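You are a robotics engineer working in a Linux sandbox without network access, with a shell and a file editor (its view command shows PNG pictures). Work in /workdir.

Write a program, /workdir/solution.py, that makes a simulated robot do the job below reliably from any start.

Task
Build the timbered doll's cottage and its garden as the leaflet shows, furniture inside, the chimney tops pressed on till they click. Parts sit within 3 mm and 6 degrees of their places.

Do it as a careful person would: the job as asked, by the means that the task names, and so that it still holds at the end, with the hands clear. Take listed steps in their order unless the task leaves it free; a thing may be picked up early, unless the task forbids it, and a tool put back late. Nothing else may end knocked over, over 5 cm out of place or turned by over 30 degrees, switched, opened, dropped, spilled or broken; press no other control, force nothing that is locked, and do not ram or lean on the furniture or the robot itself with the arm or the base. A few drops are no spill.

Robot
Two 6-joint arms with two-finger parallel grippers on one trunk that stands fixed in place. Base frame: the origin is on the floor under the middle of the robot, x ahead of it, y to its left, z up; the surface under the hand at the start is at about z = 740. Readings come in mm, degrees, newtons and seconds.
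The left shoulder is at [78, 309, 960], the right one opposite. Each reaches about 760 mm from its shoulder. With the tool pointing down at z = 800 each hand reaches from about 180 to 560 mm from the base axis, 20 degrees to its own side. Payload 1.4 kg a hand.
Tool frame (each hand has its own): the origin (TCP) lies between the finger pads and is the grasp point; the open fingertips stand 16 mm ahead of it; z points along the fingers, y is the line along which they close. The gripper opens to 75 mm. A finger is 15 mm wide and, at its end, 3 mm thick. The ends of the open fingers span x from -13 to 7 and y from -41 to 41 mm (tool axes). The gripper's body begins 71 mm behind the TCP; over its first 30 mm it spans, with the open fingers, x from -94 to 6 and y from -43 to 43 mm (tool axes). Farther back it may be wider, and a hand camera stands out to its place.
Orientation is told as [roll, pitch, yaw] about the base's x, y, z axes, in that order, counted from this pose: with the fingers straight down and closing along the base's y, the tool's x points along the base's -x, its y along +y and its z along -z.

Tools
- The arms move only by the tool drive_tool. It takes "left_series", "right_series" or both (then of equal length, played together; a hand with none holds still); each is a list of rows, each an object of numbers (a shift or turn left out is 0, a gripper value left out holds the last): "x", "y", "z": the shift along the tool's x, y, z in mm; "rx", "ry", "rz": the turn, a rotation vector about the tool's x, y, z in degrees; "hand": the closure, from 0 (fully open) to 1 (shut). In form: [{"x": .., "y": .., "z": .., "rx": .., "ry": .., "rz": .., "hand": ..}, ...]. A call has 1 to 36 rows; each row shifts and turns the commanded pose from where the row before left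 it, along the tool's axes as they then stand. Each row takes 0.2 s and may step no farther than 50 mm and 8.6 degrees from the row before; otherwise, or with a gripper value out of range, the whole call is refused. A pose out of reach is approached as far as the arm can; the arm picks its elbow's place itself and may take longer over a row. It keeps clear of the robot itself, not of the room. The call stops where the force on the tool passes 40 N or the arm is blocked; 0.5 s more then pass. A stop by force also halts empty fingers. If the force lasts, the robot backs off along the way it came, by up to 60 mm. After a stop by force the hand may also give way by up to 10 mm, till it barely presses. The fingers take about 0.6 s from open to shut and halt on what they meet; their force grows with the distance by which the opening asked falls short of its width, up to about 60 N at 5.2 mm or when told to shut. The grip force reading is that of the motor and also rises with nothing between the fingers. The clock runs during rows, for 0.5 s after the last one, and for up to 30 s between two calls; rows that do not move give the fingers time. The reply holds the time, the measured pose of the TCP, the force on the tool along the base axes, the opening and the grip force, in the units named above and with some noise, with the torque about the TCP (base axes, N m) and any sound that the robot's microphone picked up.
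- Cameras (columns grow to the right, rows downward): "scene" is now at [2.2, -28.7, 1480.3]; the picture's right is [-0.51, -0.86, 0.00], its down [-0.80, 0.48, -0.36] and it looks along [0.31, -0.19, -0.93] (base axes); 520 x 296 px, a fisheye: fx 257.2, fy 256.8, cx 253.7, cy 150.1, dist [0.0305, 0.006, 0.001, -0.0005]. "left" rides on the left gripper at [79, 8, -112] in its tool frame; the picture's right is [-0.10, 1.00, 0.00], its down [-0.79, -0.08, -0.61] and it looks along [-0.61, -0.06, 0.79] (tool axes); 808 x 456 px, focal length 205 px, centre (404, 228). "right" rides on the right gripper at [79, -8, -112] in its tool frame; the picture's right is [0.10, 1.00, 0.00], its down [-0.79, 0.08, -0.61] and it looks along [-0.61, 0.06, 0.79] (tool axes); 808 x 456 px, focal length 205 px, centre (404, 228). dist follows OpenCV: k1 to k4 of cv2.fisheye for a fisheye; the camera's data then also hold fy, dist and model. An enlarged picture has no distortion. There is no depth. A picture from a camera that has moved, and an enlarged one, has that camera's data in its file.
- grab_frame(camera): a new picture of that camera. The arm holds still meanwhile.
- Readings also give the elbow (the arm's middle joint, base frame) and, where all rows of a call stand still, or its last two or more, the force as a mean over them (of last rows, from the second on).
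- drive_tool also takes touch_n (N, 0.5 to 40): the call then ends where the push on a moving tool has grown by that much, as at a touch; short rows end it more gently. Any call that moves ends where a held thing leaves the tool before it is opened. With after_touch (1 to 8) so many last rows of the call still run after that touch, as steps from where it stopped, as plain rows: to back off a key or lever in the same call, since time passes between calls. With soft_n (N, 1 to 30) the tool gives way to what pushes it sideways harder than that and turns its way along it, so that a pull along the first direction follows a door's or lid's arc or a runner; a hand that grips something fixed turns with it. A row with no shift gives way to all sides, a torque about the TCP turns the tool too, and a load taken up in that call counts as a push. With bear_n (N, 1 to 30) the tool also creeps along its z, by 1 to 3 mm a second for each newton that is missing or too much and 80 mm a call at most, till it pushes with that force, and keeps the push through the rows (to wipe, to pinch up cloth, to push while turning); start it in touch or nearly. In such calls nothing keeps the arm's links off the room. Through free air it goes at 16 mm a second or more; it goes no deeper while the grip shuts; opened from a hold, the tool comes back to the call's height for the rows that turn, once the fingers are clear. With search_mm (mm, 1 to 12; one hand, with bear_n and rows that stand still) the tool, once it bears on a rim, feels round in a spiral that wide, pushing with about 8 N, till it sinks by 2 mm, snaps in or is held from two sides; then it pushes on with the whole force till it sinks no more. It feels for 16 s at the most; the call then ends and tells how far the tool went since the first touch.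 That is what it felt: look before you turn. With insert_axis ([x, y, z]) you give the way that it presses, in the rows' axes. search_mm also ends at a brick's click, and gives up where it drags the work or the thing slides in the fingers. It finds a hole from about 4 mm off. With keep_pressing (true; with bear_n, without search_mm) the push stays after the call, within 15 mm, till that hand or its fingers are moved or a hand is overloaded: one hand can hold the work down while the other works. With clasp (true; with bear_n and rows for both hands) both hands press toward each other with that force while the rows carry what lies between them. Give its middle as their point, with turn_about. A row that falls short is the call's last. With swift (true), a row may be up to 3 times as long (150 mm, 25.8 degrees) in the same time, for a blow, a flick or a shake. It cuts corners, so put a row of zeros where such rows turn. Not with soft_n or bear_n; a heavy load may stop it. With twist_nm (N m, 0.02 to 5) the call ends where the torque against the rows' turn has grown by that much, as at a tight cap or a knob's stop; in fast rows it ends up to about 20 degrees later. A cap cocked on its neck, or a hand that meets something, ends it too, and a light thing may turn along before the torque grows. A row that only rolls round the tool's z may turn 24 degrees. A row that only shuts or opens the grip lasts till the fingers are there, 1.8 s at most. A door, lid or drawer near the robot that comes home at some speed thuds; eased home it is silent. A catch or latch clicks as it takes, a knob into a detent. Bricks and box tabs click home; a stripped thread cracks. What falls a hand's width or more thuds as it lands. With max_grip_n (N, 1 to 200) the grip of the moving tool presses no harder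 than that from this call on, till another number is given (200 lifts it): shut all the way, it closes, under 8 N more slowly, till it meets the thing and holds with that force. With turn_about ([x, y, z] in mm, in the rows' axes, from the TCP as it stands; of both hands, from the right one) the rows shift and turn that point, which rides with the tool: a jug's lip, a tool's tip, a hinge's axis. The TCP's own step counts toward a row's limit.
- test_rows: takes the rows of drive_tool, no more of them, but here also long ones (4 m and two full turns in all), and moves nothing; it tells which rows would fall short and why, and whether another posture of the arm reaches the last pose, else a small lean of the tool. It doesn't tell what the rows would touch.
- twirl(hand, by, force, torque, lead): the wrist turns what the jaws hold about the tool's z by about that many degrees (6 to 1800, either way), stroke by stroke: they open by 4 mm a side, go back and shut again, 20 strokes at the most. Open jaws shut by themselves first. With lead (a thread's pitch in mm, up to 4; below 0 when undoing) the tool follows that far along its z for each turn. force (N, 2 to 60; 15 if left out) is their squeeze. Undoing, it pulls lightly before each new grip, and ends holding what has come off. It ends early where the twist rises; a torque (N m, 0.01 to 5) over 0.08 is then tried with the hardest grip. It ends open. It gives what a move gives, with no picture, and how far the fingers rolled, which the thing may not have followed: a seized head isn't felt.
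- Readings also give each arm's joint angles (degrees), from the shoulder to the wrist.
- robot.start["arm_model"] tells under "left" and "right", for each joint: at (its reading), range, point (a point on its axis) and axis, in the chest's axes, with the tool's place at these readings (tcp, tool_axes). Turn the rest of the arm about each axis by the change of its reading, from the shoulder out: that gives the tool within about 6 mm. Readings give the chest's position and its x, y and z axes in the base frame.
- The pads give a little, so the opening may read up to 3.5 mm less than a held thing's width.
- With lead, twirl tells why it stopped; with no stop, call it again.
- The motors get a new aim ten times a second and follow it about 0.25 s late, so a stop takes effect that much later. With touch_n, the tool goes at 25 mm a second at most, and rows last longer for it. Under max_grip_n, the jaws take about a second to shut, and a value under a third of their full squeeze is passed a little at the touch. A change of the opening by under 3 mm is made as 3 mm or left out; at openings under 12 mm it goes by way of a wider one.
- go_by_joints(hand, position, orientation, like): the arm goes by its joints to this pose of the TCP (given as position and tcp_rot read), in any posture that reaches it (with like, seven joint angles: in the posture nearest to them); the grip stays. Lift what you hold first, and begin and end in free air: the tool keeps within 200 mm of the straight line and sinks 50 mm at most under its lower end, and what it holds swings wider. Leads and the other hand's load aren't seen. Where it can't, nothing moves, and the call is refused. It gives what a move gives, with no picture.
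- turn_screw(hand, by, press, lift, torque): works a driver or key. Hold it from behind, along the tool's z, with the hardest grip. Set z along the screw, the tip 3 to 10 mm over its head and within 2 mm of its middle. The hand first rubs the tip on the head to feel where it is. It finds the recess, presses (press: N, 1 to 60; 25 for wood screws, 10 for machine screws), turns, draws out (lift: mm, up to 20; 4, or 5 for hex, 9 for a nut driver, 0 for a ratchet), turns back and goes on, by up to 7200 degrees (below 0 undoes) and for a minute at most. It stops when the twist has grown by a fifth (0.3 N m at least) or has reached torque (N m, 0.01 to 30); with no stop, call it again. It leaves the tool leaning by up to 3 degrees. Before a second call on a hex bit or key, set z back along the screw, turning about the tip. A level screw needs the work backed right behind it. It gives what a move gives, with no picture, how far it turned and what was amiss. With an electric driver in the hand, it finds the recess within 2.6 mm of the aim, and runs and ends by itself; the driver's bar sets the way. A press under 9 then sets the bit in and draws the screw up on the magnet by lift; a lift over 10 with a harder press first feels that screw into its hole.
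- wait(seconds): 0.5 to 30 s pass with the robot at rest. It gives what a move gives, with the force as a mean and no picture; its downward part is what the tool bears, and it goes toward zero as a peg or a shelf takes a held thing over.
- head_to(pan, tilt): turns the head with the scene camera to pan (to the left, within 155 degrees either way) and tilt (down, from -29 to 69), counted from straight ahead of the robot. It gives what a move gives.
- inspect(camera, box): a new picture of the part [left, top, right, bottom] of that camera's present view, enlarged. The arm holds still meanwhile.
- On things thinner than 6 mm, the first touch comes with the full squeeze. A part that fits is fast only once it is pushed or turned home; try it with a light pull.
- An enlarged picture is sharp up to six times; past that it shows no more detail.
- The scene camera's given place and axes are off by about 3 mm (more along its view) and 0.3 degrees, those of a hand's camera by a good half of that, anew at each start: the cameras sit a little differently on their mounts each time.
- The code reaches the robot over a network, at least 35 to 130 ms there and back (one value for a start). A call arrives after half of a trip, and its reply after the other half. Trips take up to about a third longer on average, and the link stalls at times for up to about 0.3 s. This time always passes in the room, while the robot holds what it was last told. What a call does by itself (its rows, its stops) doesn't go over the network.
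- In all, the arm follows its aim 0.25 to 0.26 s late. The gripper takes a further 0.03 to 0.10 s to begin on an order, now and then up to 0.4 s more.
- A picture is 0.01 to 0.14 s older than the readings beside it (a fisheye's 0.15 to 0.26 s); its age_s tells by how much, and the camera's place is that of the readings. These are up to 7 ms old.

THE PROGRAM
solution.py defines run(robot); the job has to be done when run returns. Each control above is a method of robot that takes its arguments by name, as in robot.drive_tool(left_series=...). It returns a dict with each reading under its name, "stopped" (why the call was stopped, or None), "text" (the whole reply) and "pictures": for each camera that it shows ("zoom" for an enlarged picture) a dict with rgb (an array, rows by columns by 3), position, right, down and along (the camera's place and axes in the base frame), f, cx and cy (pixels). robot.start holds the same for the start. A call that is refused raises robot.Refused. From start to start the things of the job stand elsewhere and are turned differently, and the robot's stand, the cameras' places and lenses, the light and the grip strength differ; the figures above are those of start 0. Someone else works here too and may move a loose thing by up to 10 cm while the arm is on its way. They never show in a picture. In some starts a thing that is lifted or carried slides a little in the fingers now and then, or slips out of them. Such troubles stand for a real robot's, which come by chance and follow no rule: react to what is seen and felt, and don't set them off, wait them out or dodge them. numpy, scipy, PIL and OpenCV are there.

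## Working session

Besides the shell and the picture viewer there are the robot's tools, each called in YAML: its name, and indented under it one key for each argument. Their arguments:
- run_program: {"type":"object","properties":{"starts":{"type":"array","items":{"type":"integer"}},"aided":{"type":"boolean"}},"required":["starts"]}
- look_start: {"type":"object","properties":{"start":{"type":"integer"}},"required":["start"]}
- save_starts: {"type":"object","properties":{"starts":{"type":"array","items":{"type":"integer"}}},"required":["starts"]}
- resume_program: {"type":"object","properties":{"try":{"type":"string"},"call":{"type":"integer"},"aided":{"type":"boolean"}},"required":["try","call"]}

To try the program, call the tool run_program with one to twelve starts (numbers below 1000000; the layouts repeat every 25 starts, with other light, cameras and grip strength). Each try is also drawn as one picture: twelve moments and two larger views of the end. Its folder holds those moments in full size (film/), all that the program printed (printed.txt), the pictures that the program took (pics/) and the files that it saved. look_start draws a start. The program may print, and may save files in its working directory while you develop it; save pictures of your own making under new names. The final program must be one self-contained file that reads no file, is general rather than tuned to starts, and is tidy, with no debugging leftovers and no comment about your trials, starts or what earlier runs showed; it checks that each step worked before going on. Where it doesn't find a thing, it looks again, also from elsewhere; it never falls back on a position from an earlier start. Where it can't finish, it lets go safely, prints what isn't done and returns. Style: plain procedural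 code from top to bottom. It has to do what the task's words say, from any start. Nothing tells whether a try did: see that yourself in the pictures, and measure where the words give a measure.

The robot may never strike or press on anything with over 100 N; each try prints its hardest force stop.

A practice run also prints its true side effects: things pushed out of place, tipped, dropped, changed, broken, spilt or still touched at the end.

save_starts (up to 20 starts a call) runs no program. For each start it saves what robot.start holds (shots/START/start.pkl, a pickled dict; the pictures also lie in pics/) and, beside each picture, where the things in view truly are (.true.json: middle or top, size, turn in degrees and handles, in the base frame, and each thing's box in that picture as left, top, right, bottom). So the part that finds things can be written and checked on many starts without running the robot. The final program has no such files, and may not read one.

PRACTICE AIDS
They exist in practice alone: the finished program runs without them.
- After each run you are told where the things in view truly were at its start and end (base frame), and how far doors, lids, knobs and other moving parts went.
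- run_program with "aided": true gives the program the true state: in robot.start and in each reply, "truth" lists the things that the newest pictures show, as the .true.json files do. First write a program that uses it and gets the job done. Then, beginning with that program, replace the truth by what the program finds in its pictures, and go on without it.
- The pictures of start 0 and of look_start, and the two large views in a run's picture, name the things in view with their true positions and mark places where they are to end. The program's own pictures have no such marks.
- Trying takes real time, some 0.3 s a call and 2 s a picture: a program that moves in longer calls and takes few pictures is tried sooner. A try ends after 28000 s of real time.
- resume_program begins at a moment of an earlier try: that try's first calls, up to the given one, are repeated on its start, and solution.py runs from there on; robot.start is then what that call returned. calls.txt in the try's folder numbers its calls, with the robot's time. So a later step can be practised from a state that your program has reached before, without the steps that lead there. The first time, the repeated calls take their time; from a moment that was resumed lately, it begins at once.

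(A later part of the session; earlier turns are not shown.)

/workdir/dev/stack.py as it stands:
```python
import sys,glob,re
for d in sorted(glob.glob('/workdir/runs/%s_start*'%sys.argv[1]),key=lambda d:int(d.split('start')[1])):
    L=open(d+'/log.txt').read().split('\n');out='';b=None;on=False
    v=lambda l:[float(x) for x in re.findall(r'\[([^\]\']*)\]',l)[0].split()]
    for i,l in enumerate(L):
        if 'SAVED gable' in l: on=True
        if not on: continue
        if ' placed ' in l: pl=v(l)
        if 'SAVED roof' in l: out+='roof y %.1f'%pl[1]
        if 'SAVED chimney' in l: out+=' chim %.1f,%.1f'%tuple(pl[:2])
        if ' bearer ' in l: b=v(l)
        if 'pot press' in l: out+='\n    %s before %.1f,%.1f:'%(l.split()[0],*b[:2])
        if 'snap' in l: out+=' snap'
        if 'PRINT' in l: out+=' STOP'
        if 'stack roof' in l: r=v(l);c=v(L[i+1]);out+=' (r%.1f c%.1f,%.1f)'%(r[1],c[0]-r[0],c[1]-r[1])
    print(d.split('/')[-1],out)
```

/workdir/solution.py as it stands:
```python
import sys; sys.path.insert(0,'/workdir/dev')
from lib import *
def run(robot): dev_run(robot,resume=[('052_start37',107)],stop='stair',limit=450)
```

View /workdir/runs/057_start45/film.png

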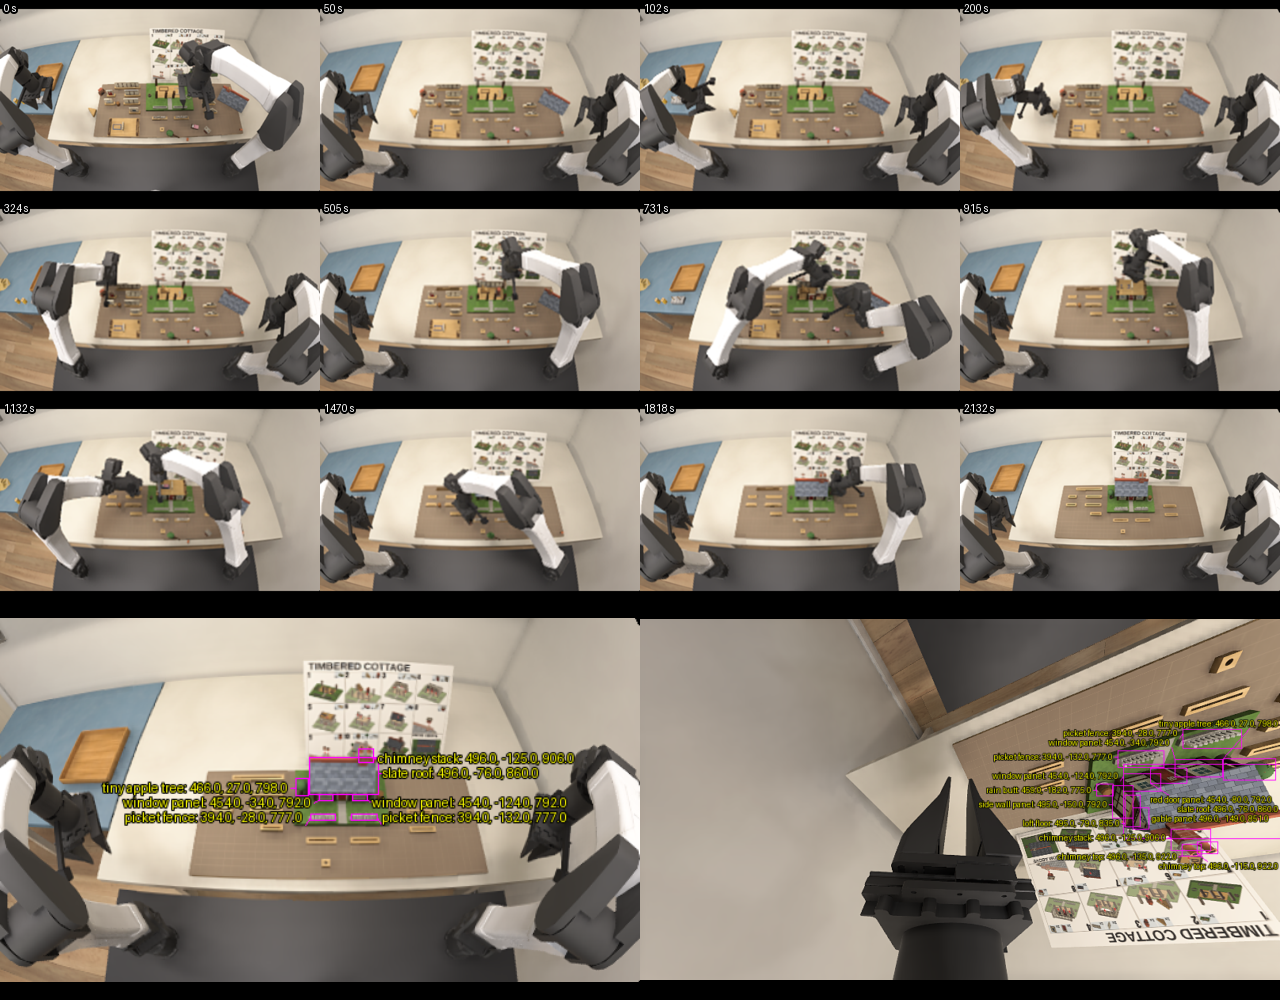

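```bash
cd /workdir && python3 dev/stack.py 057; ls runs/057_start45/film; tail -5 runs/057_start45/printed.txt
```

```text
057_start28  STOP STOProof y -0.7 chim 0.1,-0.4
    769 before -0.1,-0.7: snap (r-1.4 c1.3,0.3) (r-1.2 c1.4,0.4) (r-1.0 c1.5,0.6) (r-0.8 c1.1,0.6) (r-0.8 c1.4,-0.0)
    895 before 0.7,0.5: snap (r-0.7 c0.6,-0.5) (r-0.7 c0.5,-0.4)
057_start45 roof y 0.1 chim -0.2,0.3
    815 before -0.5,0.4: snap (r-0.0 c0.1,0.4) (r-0.0 c0.1,0.1)
    893 before 0.0,-0.1: snap (r2.0 c0.1,-0.3) (r2.0 c0.0,-0.6) (r1.5 c-0.1,-0.9) (r1.4 c-0.2,-0.6)
057_start46 roof y 0.9 chim -1.7,0.6
    829 before -1.8,0.5: snap (r-1.3 c0.0,-0.7) (r-1.5 c-0.2,-0.6) (r-1.1 c-0.1,-0.5) (r-0.6 c-0.2,-0.3) (r-0.3 c-0.4,-0.1)
    937 before 0.0,0.1: snap (r0.5 c0.0,-0.6) (r0.6 c-0.1,-0.3)
057_start47 roof y 0.2 chim -0.0,0.5 STOP STOP
    749 before -0.4,0.4: snap (r0.7 c-0.1,0.1) (r0.6 c-0.1,0.1)
    890 before 0.7,1.3: snap (r1.9 c0.5,0.1) (r1.8 c0.3,-0.1) (r1.3 c0.2,-0.4) (r1.1 c0.2,-0.8) (r1.1 c0.2,-0.1)
057_start48 roof y -0.1 chim 1.0,0.6
    794 before 0.8,0.7: snap (r1.4 c0.1,0.2) (r0.8 c0.2,0.0) (r0.5 c0.0,-0.0)
    870 before 1.1,0.5: snap (r1.7 c0.4,-1.2) (r1.5 c0.3,-1.2) (r1.4 c-0.1,-0.5)
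057_start49 roof y -0.3 chim -0.0,-0.8
    919 before -0.6,-0.6: snap (r-1.1 c-0.2,0.0) (r-1.2 c-0.1,0.2) STOP
    1035 before 1.2,0.6: snap (r-1.2 c0.6,-0.2) (r-0.8 c0.1,-0.9) (r-0.4 c0.0,-0.7) (r-0.2 c0.0,-1.0)
057_start50 roof y 1.0 chim 0.9,-0.1
    1291 before -1.5,0.5:
    1355 before -1.5,-0.9: STOP (r2.3 c-0.3,-0.1)
    1381 before -1.5,-0.9: snap (r2.5 c1.3,0.3) (r1.4 c1.9,0.4) (r0.5 c1.9,0.3) (r-0.5 c2.2,0.4) (r-0.2 c1.2,0.3)
    1593 before -2.1,0.4: snap (r0.7 c1.0,-0.8) (r1.1 c2.0,-0.4)
    1626 before -2.1,0.4: (r1.4 c0.5,-0.4) (r2.0 c0.7,-0.3) (r2.1 c0.4,-0.4) (r1.1 c0.1,-0.5) (r1.1 c0.1,-0.3)
057_start52 
057_start57 roof y 0.1 chim 0.1,2.7
    841 before 0.0,2.6: snap (r0.4 c0.4,1.0) (r0.8 c-0.1,0.5)
    909 before 0.1,1.1: snap (r1.6 c0.0,-0.2) (r1.3 c-0.3,-0.7) (r1.3 c-0.0,-0.4)
057_start59 
057_start60 roof y 0.4 chim -1.3,0.6
    804 before -1.4,0.6: snap (r-2.2 c-0.1,0.1) (r-2.5 c-0.2,-0.1) (r-1.4 c-0.1,0.0) (r-0.7 c-0.1,-0.1) (r-0.3 c-0.6,-0.6)
    919 before 0.1,0.1: snap (r1.3 c0.2,-0.3) (r1.5 c0.3,-0.5) (r1.5 c0.2,-0.6) (r1.3 c-0.1,-1.0) (r1.3 c0.1,-0.7)
057_start65 roof y -0.2 chim 0.3,-0.6
    922 before 0.4,-0.6: snap (r0.6 c-0.1,0.4) (r0.7 c-0.0,-0.1)
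    1059 before 0.6,1.1: snap (r2.4 c0.2,-0.0) (r2.4 c0.1,-0.1) (r1.8 c-0.1,-1.0) (r1.2 c-0.0,-0.9) (r1.1 c0.1,0.0)
00_0s.png
01_50s.png
02_102s.png
03_200s.png
04_324s.png
05_505s.png
06_731s.png
07_915s.png
08_1132s.png
09_1470s.png
10_1818s.png
11_2132s.png
left: []
```

```bash
cd /workdir && ls && wc -l src/*.py && cat dev/go.sh && cat dev/build.py
```

```text
dev
pics
runs
shots
solution.py
src
start0
tab.py
v
   171 src/a_geom.py
   258 src/b_kit.py
   236 src/c_see.py
   186 src/d_arm.py
   148 src/e_plan.py
   435 src/e_route.py
   170 src/f_move.py
   184 src/g_look.py
   408 src/h_find.py
   488 src/i_work.py
   140 src/y_run.py
  2824 total
#!/bin/bash
# go.sh "python kwargs for dev_run"
cat > /workdir/solution.py <<X
import sys; sys.path.insert(0,'/workdir/dev')
from lib import *
def run(robot): dev_run(robot,$1)
X
import glob,re,ast
text=''.join(open(f).read().rstrip('\n')+'\n'+('' if i else '') for i,f in enumerate(sorted(glob.glob('/workdir/src/[a-y]_*.py'))))
lines=[l for l in text.split('\n') if not re.match(r'\s*DEBUG\w*\(',l)]
text='\n'.join(lines)
text=re.sub(r'\n+(# -{70,}\n# [A-Z])',r'\n\n\n\1',text)
assert 'DEBUG' not in text
ast.parse(text)
open('/workdir/solution.py','w').write(text)
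print(len(text.split('\n')),'lines')
```

```bash
cd /workdir && cat src/i_work.py
```

```text
# ---------------------------------------------------------------------------
# Taking, passing and fitting parts
# ---------------------------------------------------------------------------

FIRM, MILD, LIGHT = 200, 22, 8  # limits of the grip's force


def nearest_variant(kind, T, like):
    """The pose that puts a part where T does and is most like the pose like."""
    if not kind["turns"]:
        R = T[:3, :3].T @ like[:3, :3]
        return T @ flat_pose(0, 0, 0, np.degrees(np.arctan2(R[1, 0] - R[0, 1], R[0, 0] + R[1, 1])))
    return min(variants(kind, T), key=lambda variant: gap(variant, like)[1])


def foot_errors(kind, T, goal):
    """How far the corners of a part's underside are beside their places at the most, and how far above them."""
    points = kind["shape"]["points"]
    foot = box_corners(points[points[:, 2] < 3].min(0), points[points[:, 2] < 3].max(0)) * [1, 1, 0] * bool(kind["turns"])
    errors = apply(T, foot) - apply(goal, foot)
    return np.linalg.norm(errors[:, :2], axis=1).max(), errors[:, 2].max()


def opening_for(job, part, hand, tool, width):
    """How wide the fingers may be opened around a part without meeting anything, be it beneath them or beside them."""
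    around = surroundings(job, hand, [part])
    rooms = {extra: np.array([clearance(around, finger_points(shifted(tool, up * Z), width + extra), 3) for up in (0, 2.5)])
             for extra in (12, 9, 6)}
    return next(width + extra for extra, room in rooms.items() if (room > rooms[6] - 0.3).all())


def holds(job, part):
    return job["arms"][part["hand"]]["width"] > max(part["width"] - 4.5, 0.6)


def note_held(job, part, hand, leg, tool):
    """Notes that a hand has shut on a part, having aimed for the pose tool."""
    slide = twist_between(np.eye(4), inverse(tool) @ tool_of(job["arms"][hand])) * [1, 0, 1, 0, 1, 0]
    job["arms"][hand]["held"] = part
    part.update({"hand": hand, "T": None, "in hand": inverse(leg["G"] @ nudged(np.eye(4), slide)), "width": leg["width"],
                 "pad": leg["pad"], "expected": leg["expected"], "likeness": 0.7})


def note_free(job, part, T):
    part.update({"seen at": part_pose(job, part)[:3, 3], "T": T, "examined": False})
    job["arms"][part["hand"]]["held"], part["hand"] = None, None


def close_on(job, hand, tool, width, newtons=FIRM, slant=0):
    """Slides the open fingers over a part to the true pose tool, and shuts them; tells whether they hold it."""
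    arm = job["arms"][hand]
    approach(job, hand, backed(tool, BACK_OFF + 6), backed(tool, 20))
    for tolerance in (1.2, 1.5, 1.8, 4):
        error = approach(job, hand, backed(tool, 16), tool)
        DEBUG("   close_on", error[:3], np.degrees(error[3:]))
        if "out of reach" in job["reply"]["text"] and np.linalg.norm(error[:3]) > 3:
            break
        if np.linalg.norm(error[:3]) < tolerance:
            set_opening(job, hand, 0, max_grip_n=newtons)
            DEBUG("   grip", arm["width"], width, job["reply"][hand + "_grasp_force"])
            return max(width - 4.5, 0.6) < arm["width"] < width + 2 + slant / 2
    return False


def lift(job, hand, rise, **options):
    """Raises the tool straight up, and then further from the shoulder."""
    arm, tool = job["arms"][hand], tool_of(job["arms"][hand])
    aims = aims_through(arm, line(tool, shifted(tool, rise * Z), 7)) if rise else [arm["aim"]]
    q = solve_joints(arm, aims[-1])[0]
    drive(job, hand, aims + eased(arm, q, q - [0, 3.5, 0, 0, 0, 0], 30), still=0, **options)


def withdraw(job, hand, opening):
    """Opens the fingers and draws them back."""
    tool = tool_of(job["arms"][hand])
    set_opening(job, hand, opening)
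    glide(job, hand, line(tool, shifted(backed(tool, BACK_OFF), 3 * Z), 7))


def grasp(job, part, leg):
    """Shuts a hand on a part, unless a last look shows that it does not lie as was thought; tells whether it is held."""
    hand, kind, thought = leg["hand"], KINDS[part["kind"]], part["T"]
    slant = abs(leg["lean"] + leg["skew"])
    opening = opening_for(job, part, hand, leg["tool"], leg["width"] + abs(leg["lean"]) / 3 + abs(leg["skew"]) / 2)
    part["tried"].append((hand, leg["tool"]))
    arrive(job, hand, backed(leg["tool"], BACK_OFF), opening)
    take_stock(job, hand, corners_of(kind, thought, 90), part)
    view, bodies = look(job, hand, corners_of(kind, thought, 8)), scenery(job, [part])
    T, _, found = fit_near(kind, [view], bodies, thought, spread((1.5, 1.5, 0.5), (1, 1, 2.5)))
    DEBUG("   last look %.2f" % found, twist_between(thought, T)[:3], np.degrees(twist_between(thought, T)[3:]))
    DEBUG_view(view, bodies, dict(part, T=T), "take")
    if not is_there(kind, T, [view], bodies, found) or gap(T, thought)[0] > 5 or gap(T, thought)[1] > 8:
        part["doubted"] = not part["doubted"]
        if part["doubted"]:
            part["examined"] = False
            return False
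        # It has just been found there again, so this camera is at fault.
        T = thought
    part.update({"T": T, "doubted": False})
    # Slanted pads would wrench a part that stands in a slot, so they hold it lightly till it is out.
    tool = T @ inverse(thought) @ leg["tool"]
    if not close_on(job, hand, tool, leg["width"], LIGHT if leg["lean"] else MILD if slant else FIRM, slant):
        part["examined"] = False
        withdraw(job, hand, opening)
        return False
    note_held(job, part, hand, leg, tool)
    return True


def work_loose(job, hand):
    """Pulls gently at a part that slanted pads may have wedged in its slot, and sways it; tells whether it has come out."""
    arm = job["arms"][hand]
    start, risen = tool_of(arm), 0
    across = unit(start[:3, 1] * [1, 1, 0])
    for sway in (1, 1.5, 2, 2.5, 3, 3, 3.5, 3.5, 4, 4):
        forces = [2.5 * Z + sway * np.sin(angle) * across for angle in np.linspace(0, 2 * np.pi, 13)[1:]]
        drive(job, hand, [aim_for(arm, shifted(start, risen * Z), force, -1) for force in forces], still=0)
        risen = tool_of(arm)[2, 3] - start[2, 3]
        DEBUG("   swayed", sway, tool_of(arm)[:3, 3] - start[:3, 3], arm["width"])
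        if risen > 14:
            return True
    return False


def take(job, part, leg):
    if not grasp(job, part, leg):
        return
    hand, slant = leg["hand"], leg["lean"] or leg["skew"]
    free = not slant or work_loose(job, hand)
    if free:
        lift(job, hand, rise_at(part, part_pose(job, part)) - 14 * bool(slant))
    if not free or slant and is_astray(job["arms"][hand], 35, 8):
        let_go(job, part)
    elif slant:
        set_opening(job, hand, 0, max_grip_n=FIRM)
        DEBUG("   tightened", job["arms"][hand]["width"], job["reply"][hand + "_grasp_force"])


def nudge(job, part):
    """Pushes a part that cannot be gripped where it lies towards a better place."""
    hand = nearer_hand(job, part["T"][1, 3])
    plan = plan_nudge(job, part, hand)
    if plan is None:
        raise Mishap(f"the {part['kind']} cannot be got at")
    tool, shift = plan
    DEBUG(part["kind"], "nudge", hand, part["T"][:3, 3], shift, tool[:3, 2])
    arrive(job, hand, shifted(tool, 30 * Z), 0)
    for _ in range(3):
        approach(job, hand, shifted(tool, 34 * Z), shifted(tool, 14 * Z), 0.7)
    approach(job, hand, shifted(tool, 18 * Z), tool)
    part.update({"T": shifted(part["T"], shift / 2), "examined": False})
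    glide(job, hand, line(tool, shifted(tool, shift), 5))
    DEBUG("   nudged", (tool_of(job["arms"][hand]) - tool)[:3, 3], job["arms"][hand]["force"])
    lift(job, hand, 30)


def find_in_hand(job, part, views, bodies):
    """Where a part that has slid or swung between the pads may be now."""
    kind, pinch, dice = KINDS[part["kind"]], tool_of(job["arms"][part["hand"]]) @ pose(9 * Z), job["dice"]
    views = [weigh(view, bodies, 4) for view in views]

    def vary(trials, step):
        moves = np.tile(np.eye(4), (len(trials), 1, 1))
        moves[:, :3, :3] = Rotation.from_rotvec(dice.normal(0, 0.25 * step, (len(trials), 1)) * Y).as_matrix()
        moves[:, [0, 2], 3] = dice.normal(0, 3.5 * step, (len(trials), 2))
        return pinch @ moves @ inverse(pinch) @ trials

    seeds = vary(np.tile(part_pose(job, part), (1500, 1, 1)), 2.5)
    return climb(seeds, lambda trials: support_for(kind, trials, views)[0], vary)[0][0]


def is_pinched(job, part, T):
    """Whether a part at T would have anything between the pads."""
    x, y, z = apply(inverse(tool_of(job["arms"][part["hand"]])) @ T, KINDS[part["kind"]]["skin"]).T
    between = y[(np.abs(z) < 16) & (x < FINGER_FRONT) & (x > np.interp(z, *np.array(FINGER)[::-1, :2].T))]
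    return len(between) > 0 and abs(between.max() + between.min()) < 5


def measure_held(job, part, hands, points=np.zeros((0, 3))):
    """Finds how a held part sits in the hand, from views that also take in points; returns the views."""
    kind, T = KINDS[part["kind"]], part_pose(job, part)
    if not holds(job, part):
        raise Mishap(f"the {part['kind']} has slipped out")
    views, bodies = [look(job, hand, np.r_[corners_of(kind, T), points]) for hand in hands], scenery(job, [part])
    seen, cov, found = fit_near(kind, views, bodies, T, spread(2, 2))
    if found < 0.8 * part["likeness"] or not is_there(kind, seen, views, bodies, found):
        wider = [look(job, hand, np.r_[corners_of(kind, T, 25), points]) for hand in hands]
        guess = fit_part(kind, wider, bodies, find_in_hand(job, part, wider, bodies), spread(2, 3), (14, 8, 5, 3))[0]
        again = fit_part(kind, views, bodies, guess, spread(2, 2), (8, 5, 3, 2))
        DEBUG("   searched in hand %.2f -> %.2f" % (found, again[2]), gap(seen, again[0]))
        if again[2] > max(found + 0.1, 0.45) and is_pinched(job, part, again[0]) and is_there(kind, again[0], views, bodies, again[2]):
            seen, cov, found = again
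    DEBUG("   held %.2f" % found, ["%.2f" % v["found"] for v in views], twist_between(T, seen)[:3], np.degrees(twist_between(T, seen)[3:]), "sd", np.sqrt(np.diag(cov))[:3])
    DEBUG_view(views, bodies, dict(part, T=seen), "held")
    if found < 0.3:
        raise Mishap(f"the {part['kind']} cannot be made out in the hand")
    part.update({"in hand": inverse(tool_of(job["arms"][part["hand"]])) @ seen, "likeness": found})
    return views


def let_go(job, part):
    hand = part["hand"]
    relax(job, hand)
    opening = opening_for(job, part, hand, tool_of(job["arms"][hand]), part["width"])
    note_free(job, part, part_pose(job, part))
    withdraw(job, hand, opening)


def stand_up(job, part, lean, hands):
    """Loosens the grip on a panel that leans in the mouths of its grooves, and nudges it upright so that it slides down."""
    hand, kind, T = part["hand"], KINDS[part["kind"]], part_pose(job, part)
    tool, pad, goal = tool_of(job["arms"][hand]), apply(T, part["pad"]), nearest_variant(kind, part["goal"], T)
    wrist, slack = apply(tool, WRIST), 4 + 10 * np.tan(np.radians(abs(lean) + 8))
    axis = np.cross(pad - wrist, -unit(T[:3, 2] * [1, 1, 0]))
    relax(job, hand)
    note_free(job, part, T)
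    set_opening(job, hand, part["width"] + 2 * slack)
    last = tool
    for further in (-1, 2, 5, 8):
        angle = np.degrees((part["pad"][2] * np.sin(np.radians(abs(lean))) + slack + further) / np.linalg.norm(axis))
        swung = turned(tool, turn(axis, angle), wrist)
        glide(job, hand, line(last, swung, 1.5), still=4)
        views, last = [look(job, watcher, corners_of(kind, goal, 8)) for watcher in hands], swung
        seen, _, found = fit_part(kind, views, scenery(job, [part]), goal, spread(1, 1), (5, 3, 2))
        DEBUG("   nudged", further, "found %.2f" % found, gap(seen, goal))
        if found > 0.55 and gap(seen, goal)[0] < 2:
            break
    withdraw(job, hand, part["width"] + 2 * slack + 3)


def set_down(job, part, leg, blindly=False):
    """Puts a held part on the mat, to be taken anew."""
    hand = part["hand"]
    arm = job["arms"][hand]
    arrive(job, hand, shifted(leg["tool"], 18 * Z))
    if not blindly:
        measure_held(job, part, [hand])
    tool = leg["T"] @ inverse(part["in hand"])
    if gap(tool, leg["tool"])[0] > 6 or gap(tool, leg["tool"])[1] > 8:
        return
    approach(job, hand, shifted(tool, 24 * Z), shifted(tool, 6 * Z))
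    drive(job, hand, [aim_for(arm, T) for T in line(shifted(tool, 6 * Z), tool, 3)] + [aim_for(arm, tool, -2 * Z)])
    let_go(job, part)
    part["T"] = leg["T"]
    lift(job, hand, 0)


def hand_over(job, part, leg):
    """Passes a held part to the other hand."""
    giver, taker = part["hand"], other_hand(part["hand"])
    thought, width = part["in hand"], part["width"]
    park(job, taker)
    travel(job, giver, joints_for(job["arms"][giver], leg["T"] @ inverse(thought)))
    grip = leg["turn"] @ leg["G"]
    travel(job, taker, joints_for(job["arms"][taker], backed(part_pose(job, part) @ grip, STAND_OFF)), leg["width"] + 12)
    approach(job, taker, backed(part_pose(job, part) @ grip, STAND_OFF - 3), backed(part_pose(job, part) @ grip, 45), 0.9)
    measure_held(job, part, [taker, giver])
    if gap(thought, part["in hand"])[0] > 4 or gap(thought, part["in hand"])[1] > 6:
        return
    tool = part_pose(job, part) @ grip
    if not close_on(job, taker, tool, leg["width"]):
        withdraw(job, taker, leg["width"] + 12)
        return
    job["arms"][giver]["held"] = None
    note_held(job, part, taker, leg, tool)
    withdraw(job, giver, width + 12)
    glide(job, giver, line(tool_of(job["arms"][giver]), backed(tool_of(job["arms"][giver]), 30), 15), still=0)
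    park(job, giver)


def call_watcher(job, hand, part, points):
    """Brings the other hand's camera to see a part, by points, from another side than a hand's own; returns the hands that see.

    A turned part shows well enough from straight across, where the fingers hide less of it.
    """
    helper, arm = other_hand(hand), job["arms"][hand]
    own = unit(((tool_of(arm) @ arm["mount"])[:3, 3] - points.mean(0)) * [1, 1, not KINDS[part["kind"]]["turns"]])
    return [hand] + [helper] * go_to_view(job, helper, points, lambda sides: 4 * (sides @ own) ** 2 + 2.5 * sides[:, 2] ** 2, subject=part)


def measure_bearer(job, part, views):
    """Measures how the part sits that is to take this one."""
    bearer = bearer_of(job, part)
    if bearer:
        T, _, found = fit_near(KINDS[bearer["kind"]], views, scenery(job, [bearer]), bearer["T"], spread(0.8, 0.5))
        DEBUG("   bearer %.2f" % found, twist_between(bearer["goal"], T)[:3], np.degrees(twist_between(bearer["goal"], T)[3:]))
        if found < 0.2 and bearer["kind"] == "chimney":
            bearer.update({"done": False, "examined": False})
            raise Mishap(f"the {bearer['kind']} is not in its place")
        bearer["T"] = T if found > 0.4 else bearer["T"]


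def fit_in(job, part, leg):
    """Lowers a held part into its place, guided by the cameras, and lets it go."""
    hand, kind, depth = part["hand"], KINDS[part["kind"]], part["depth"]
    arm, lean = job["arms"][hand], turn(np.cross(leg["tool"][:3, 1], Z), leg["lean"])

    def place(sunk):
        goal = nearest_variant(kind, goal_of(job, part), leg["T"])
        return pose(goal[:3, 3] + (depth - sunk) * Z, lean @ goal[:3, :3])

    def tool(sunk):
        return place(sunk) @ inverse(part["in hand"])

    def measure():
        measure_bearer(job, part, measure_held(job, part, hands, mouth))

    def errors(sunk):
        return foot_errors(kind, part_pose(job, part), place(sunk))

    def lower(start, end, newtons):
        aims = [aim_for(arm, T) for T in line(tool(start), tool(end), 4)]
        drive(job, hand, aims + [aim_for(arm, tool(end), -Z * newtons * share) for share in (0.5, 1)])
        DEBUG("   lowered to", end, "errors %.2f %.2f" % errors(end), arm["force"])

    planned, mouth = tool(0), corners_of(kind, place(0), 6) * [1, 1, 0] + (place(0)[2, 3] + 2) * Z
    part["tried"].append((hand, planned))
    arrive(job, hand, tool(-12))
    hands = call_watcher(job, hand, part, np.r_[mouth, corners_of(kind, place(-4), 0) if kind["turns"] else spots_on(kind, place(-12))])
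    measure()
    if gap(planned, tool(0))[0] > 6 or gap(planned, tool(0))[1] > 7:
        return
    first, loose = min(leg["sunk"], 8), leg["lean"] or part["kind"] == "pot"
    for attempt in range(12):
        for rehearsal in range(6):
            approach(job, hand, tool(-4 - RUN_UP), tool(-4))
            DEBUG("   hover %.2f %.2f" % errors(-4))
            if errors(-4)[0] < 0.5 + 0.1 * rehearsal and abs(errors(-4)[1]) < 3:
                break
        measure()
        DEBUG("   aligned %.2f %.2f" % errors(-4))
        if errors(-4)[0] < 0.9 + 0.05 * attempt:
            lower(-4, first, 1 if leg["lean"] else 3)
            if part["kind"] != "pot":
                measure()
            DEBUG("   entered %.2f %.2f" % errors(first))
            if errors(first)[1] < (first - 2.5 if loose else 1.3 + 0.25 * (first - 3)):
                break
    else:
        lift(job, hand, 15)
        raise Mishap(f"the {part['kind']} does not go in")
    if leg["sunk"] > first:
        lower(first, leg["sunk"], 3)
    if leg["lean"]:
        stand_up(job, part, leg["lean"], hands)
    else:
        let_go(job, part)
    check_placed(job, part, hands)
    lift(job, hand, 0)


def check_placed(job, part, hands):
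    """Measures how a part that was let go sits, and marks it done if that is well."""
    kind, bodies, left_at = KINDS[part["kind"]], scenery(job, [part]), part["T"]
    goal = nearest_variant(kind, goal_of(job, part), left_at)
    part.update({"T": goal, "examined": False})
    views = [look(job, hand, np.r_[corners_of(kind, goal, 8), corners_of(kind, left_at, 8)]) for hand in hands]
    T, _, found = fit_near(kind, views, bodies, goal, spread(2, 2))
    if found < 0.6:
        fits = [fit_part(kind, views, bodies, guess, spread(2, 2), (14, 8, 5, 3, 2)) for guess in line(goal, left_at, 6)]
        T, _, found = max(fits + [(T, None, found + 0.05)], key=lambda result: result[2])
    DEBUG("   placed %.2f off %.2f angle %.2f" % (found, *gap(T, nearest_variant(kind, goal, T))), T[:3, 3] - part["goal"][:3, 3])
    DEBUG_view(views, bodies, dict(part, T=T), "placed")
    if is_there(kind, T, views, bodies, found):
        part.update({"T": T, "examined": True})
        part["done"] = is_home(job, part)


def is_home(job, part):
    """Whether a part sits well in its place. A pot has to click first."""
    if part["T"] is None or part["kind"] == "pot" or not part["tried"]:
        return False
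    off, angle = gap(part["T"], nearest_variant(KINDS[part["kind"]], goal_of(job, part), part["T"]))
    # The chimney and its pots will share the roof's error.
    return angle < 3.5 and off < (min(1.3 + 0.15 * len(part["tried"]), 2.2) if part["kind"] == "roof" else 2)


def needs_pressing(job, part):
    """Whether a part is a pot that stands on its peg."""
    if part["kind"] != "pot" or part["hand"] or part["T"] is None:
        return False
    beside, above = foot_errors(KINDS["pot"], part["T"], goal_of(job, part))
    return beside < 2.5 and above < 5 and part["T"][2, 2] > 0.97


def pressing_grip(job, part):
    """The way to take a standing pot in which the arm is stiffest against a push down, or None."""
    kind, grounds, options = KINDS[part["kind"]], widened(ground_of(job, [part])), []
    grips = grips_of(kind)
    for hand, arm in job["arms"].items():
        for angle in range(0, 360, 15):
            # The fingers have to stay clear of the chimney's cap as the pot sinks.
            stance = stances(arm, grips, shifted(part["T"] @ flat_pose(0, 0, 0, angle), -4.5 * Z)[None], 25, grounds)
            stance["tool"] = pose(4.5 * Z) @ stance["tool"]
            cost = stance["cost"] + grips["cost"] + 2 * bad_luck(part, hand, stance["tool"])
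            for k in np.argsort(cost)[:min(4, np.isfinite(cost).sum())]:
                give = gap(aim_for(arm, stance["tool"][k]), aim_for(arm, stance["tool"][k], -10 * Z))[0] / 10
                options.append((cost[k] + 2 * give, {**some_of(stance, k), **some_of(grips, k), "hand": hand, "expected": -np.inf}))
    options.sort(key=lambda option: option[0])
    DEBUG("pot press", [(round(c, 1), leg["hand"], round(angle_between(leg["tool"][:3, 2], -Z))) for c, leg in options[:4]])
    return next((leg for _, leg in options if arm_fits(job, part, leg["hand"], leg["tool"])), None)


def bear_down(job, hand, tool, newtons):
    """Pushes straight down at a true pose and steers against drift; returns the tool's error.

    What the joints give behind their motors shows as a sinking that the tool does not share.
    Across the ridge, a chimney under load holds the tool in place by itself.
    """
    arm = job["arms"][hand]
    drive(job, hand, [aim_for(arm, tool, -Z * newtons)], still=0)
    give = twist_between(tool_of(arm), tool_of(arm, -Z * newtons))[:3]
    error = twist_between(tool_of(arm), tool)[:3]
    error -= np.clip(error[2] / give[2], 0, 1.3) * give
    arm["bias"][:2] += 0.7 * error[:2] * [newtons < 7, 1]
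    DEBUG("   pressed", newtons, -error, "give", give, "bias", arm["bias"][:2], "F", arm["force"], job["clicks"])
    return error


def measure_stack(job, hands):
    """Measures the roof and the chimney; returns how far the chimney leans across the ridge, and both have slid along it."""
    roof, chimney = stack = [part for part in job["parts"] if part["kind"] in ("roof", "chimney")]
    views = [look(job, hand, np.r_[corners_of(KINDS["roof"], roof["T"], 20), np.zeros((1, 3))]) for hand in hands]
    for part in stack:
        T, _, found = fit_near(KINDS[part["kind"]], views, scenery(job, [part]), part["T"], spread((1, 2, 0.4), 0.5))
        DEBUG("   stack", part["kind"], "%.2f" % found, ["%.2f" % v["found"] for v in views], twist_between(part["goal"], T)[:3], np.degrees(twist_between(part["goal"], T)[3:]))
        DEBUG_view(views, scenery(job, [part]), dict(part, T=T), "stack")
        part["T"] = T if found > 0.4 else part["T"]
    for pot in job["parts"]:
        if pot["clicked"] and not pot["hand"]:
            pot["T"] = goal_of(job, pot)
    return np.array([chimney["T"][0, 3] - roof["T"][0, 3], np.mean([part["T"][1, 3] - part["goal"][1, 3] for part in stack]), 0])


def press_on(job, part):
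    """Presses a held pot down harder and harder till it clicks, and eases off again."""
    hand, clicks = part["hand"], job["clicks"]
    tool = tool_of(job["arms"][hand])
    try:
        for newtons in range(2, 30, 2):
            error = bear_down(job, hand, tool, newtons)
            if job["clicks"] > clicks or np.linalg.norm(error[:2]) > 6 or error[2] > 8:
                break
        for newtons in [*range(newtons - 3, 3, -3), 3, 2, 1]:
            bear_down(job, hand, tool, newtons)
    finally:
        part["clicked"] = job["clicks"] > clicks


def centre_stack(job, hand, hands):
    """With a pot in a hand's fingers, eases the chimney upright and the roof along its ridge into its place."""
    for _ in range(4):
        beside = measure_stack(job, hands)
        if np.abs(beside).max() < 1.1:
            break
        tool = shifted(tool_of(job["arms"][hand]), -np.clip(beside, -4, 4))
        any(np.abs(bear_down(job, hand, tool, 2)[:2]).max() < 0.45 for _ in range(6))


def press_home(job, part):
    """Takes hold of a pot on its peg, makes it click, and sets right what that has shifted."""
    leg = pressing_grip(job, part)
    if leg is None:
        raise Mishap("no way to press on the pot")
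    if not grasp(job, part, leg):
        return
    hand, helper = leg["hand"], other_hand(leg["hand"])
    arm, hands = job["arms"][hand], [hand]
    bias = arm["bias"].copy()
    DEBUG_save(job, "held")
    try:
        if not part["clicked"]:
            press_on(job, part)
        top = box_corners((-45, -85, ROOF_Z), (45, 85, CAP_Z))
        hands += [helper] * go_to_view(job, helper, top, lambda sides: 4 * sides[:, 1] ** 2 + 2 * sides[:, 2] ** 2)
        centre_stack(job, hand, hands)
    except Mishap as mishap:
        print(f"pressing the pot: {mishap}")
    arm["bias"] = bias
    let_go(job, part)
    beside = measure_stack(job, hands)
    if part["clicked"]:
        part.update({"examined": True, "done": np.abs(beside).max() < min(1.3 + 0.12 * len(part["tried"]), 2.5)})
    else:
        check_placed(job, part, hands)
    lift(job, hand, 0)
```

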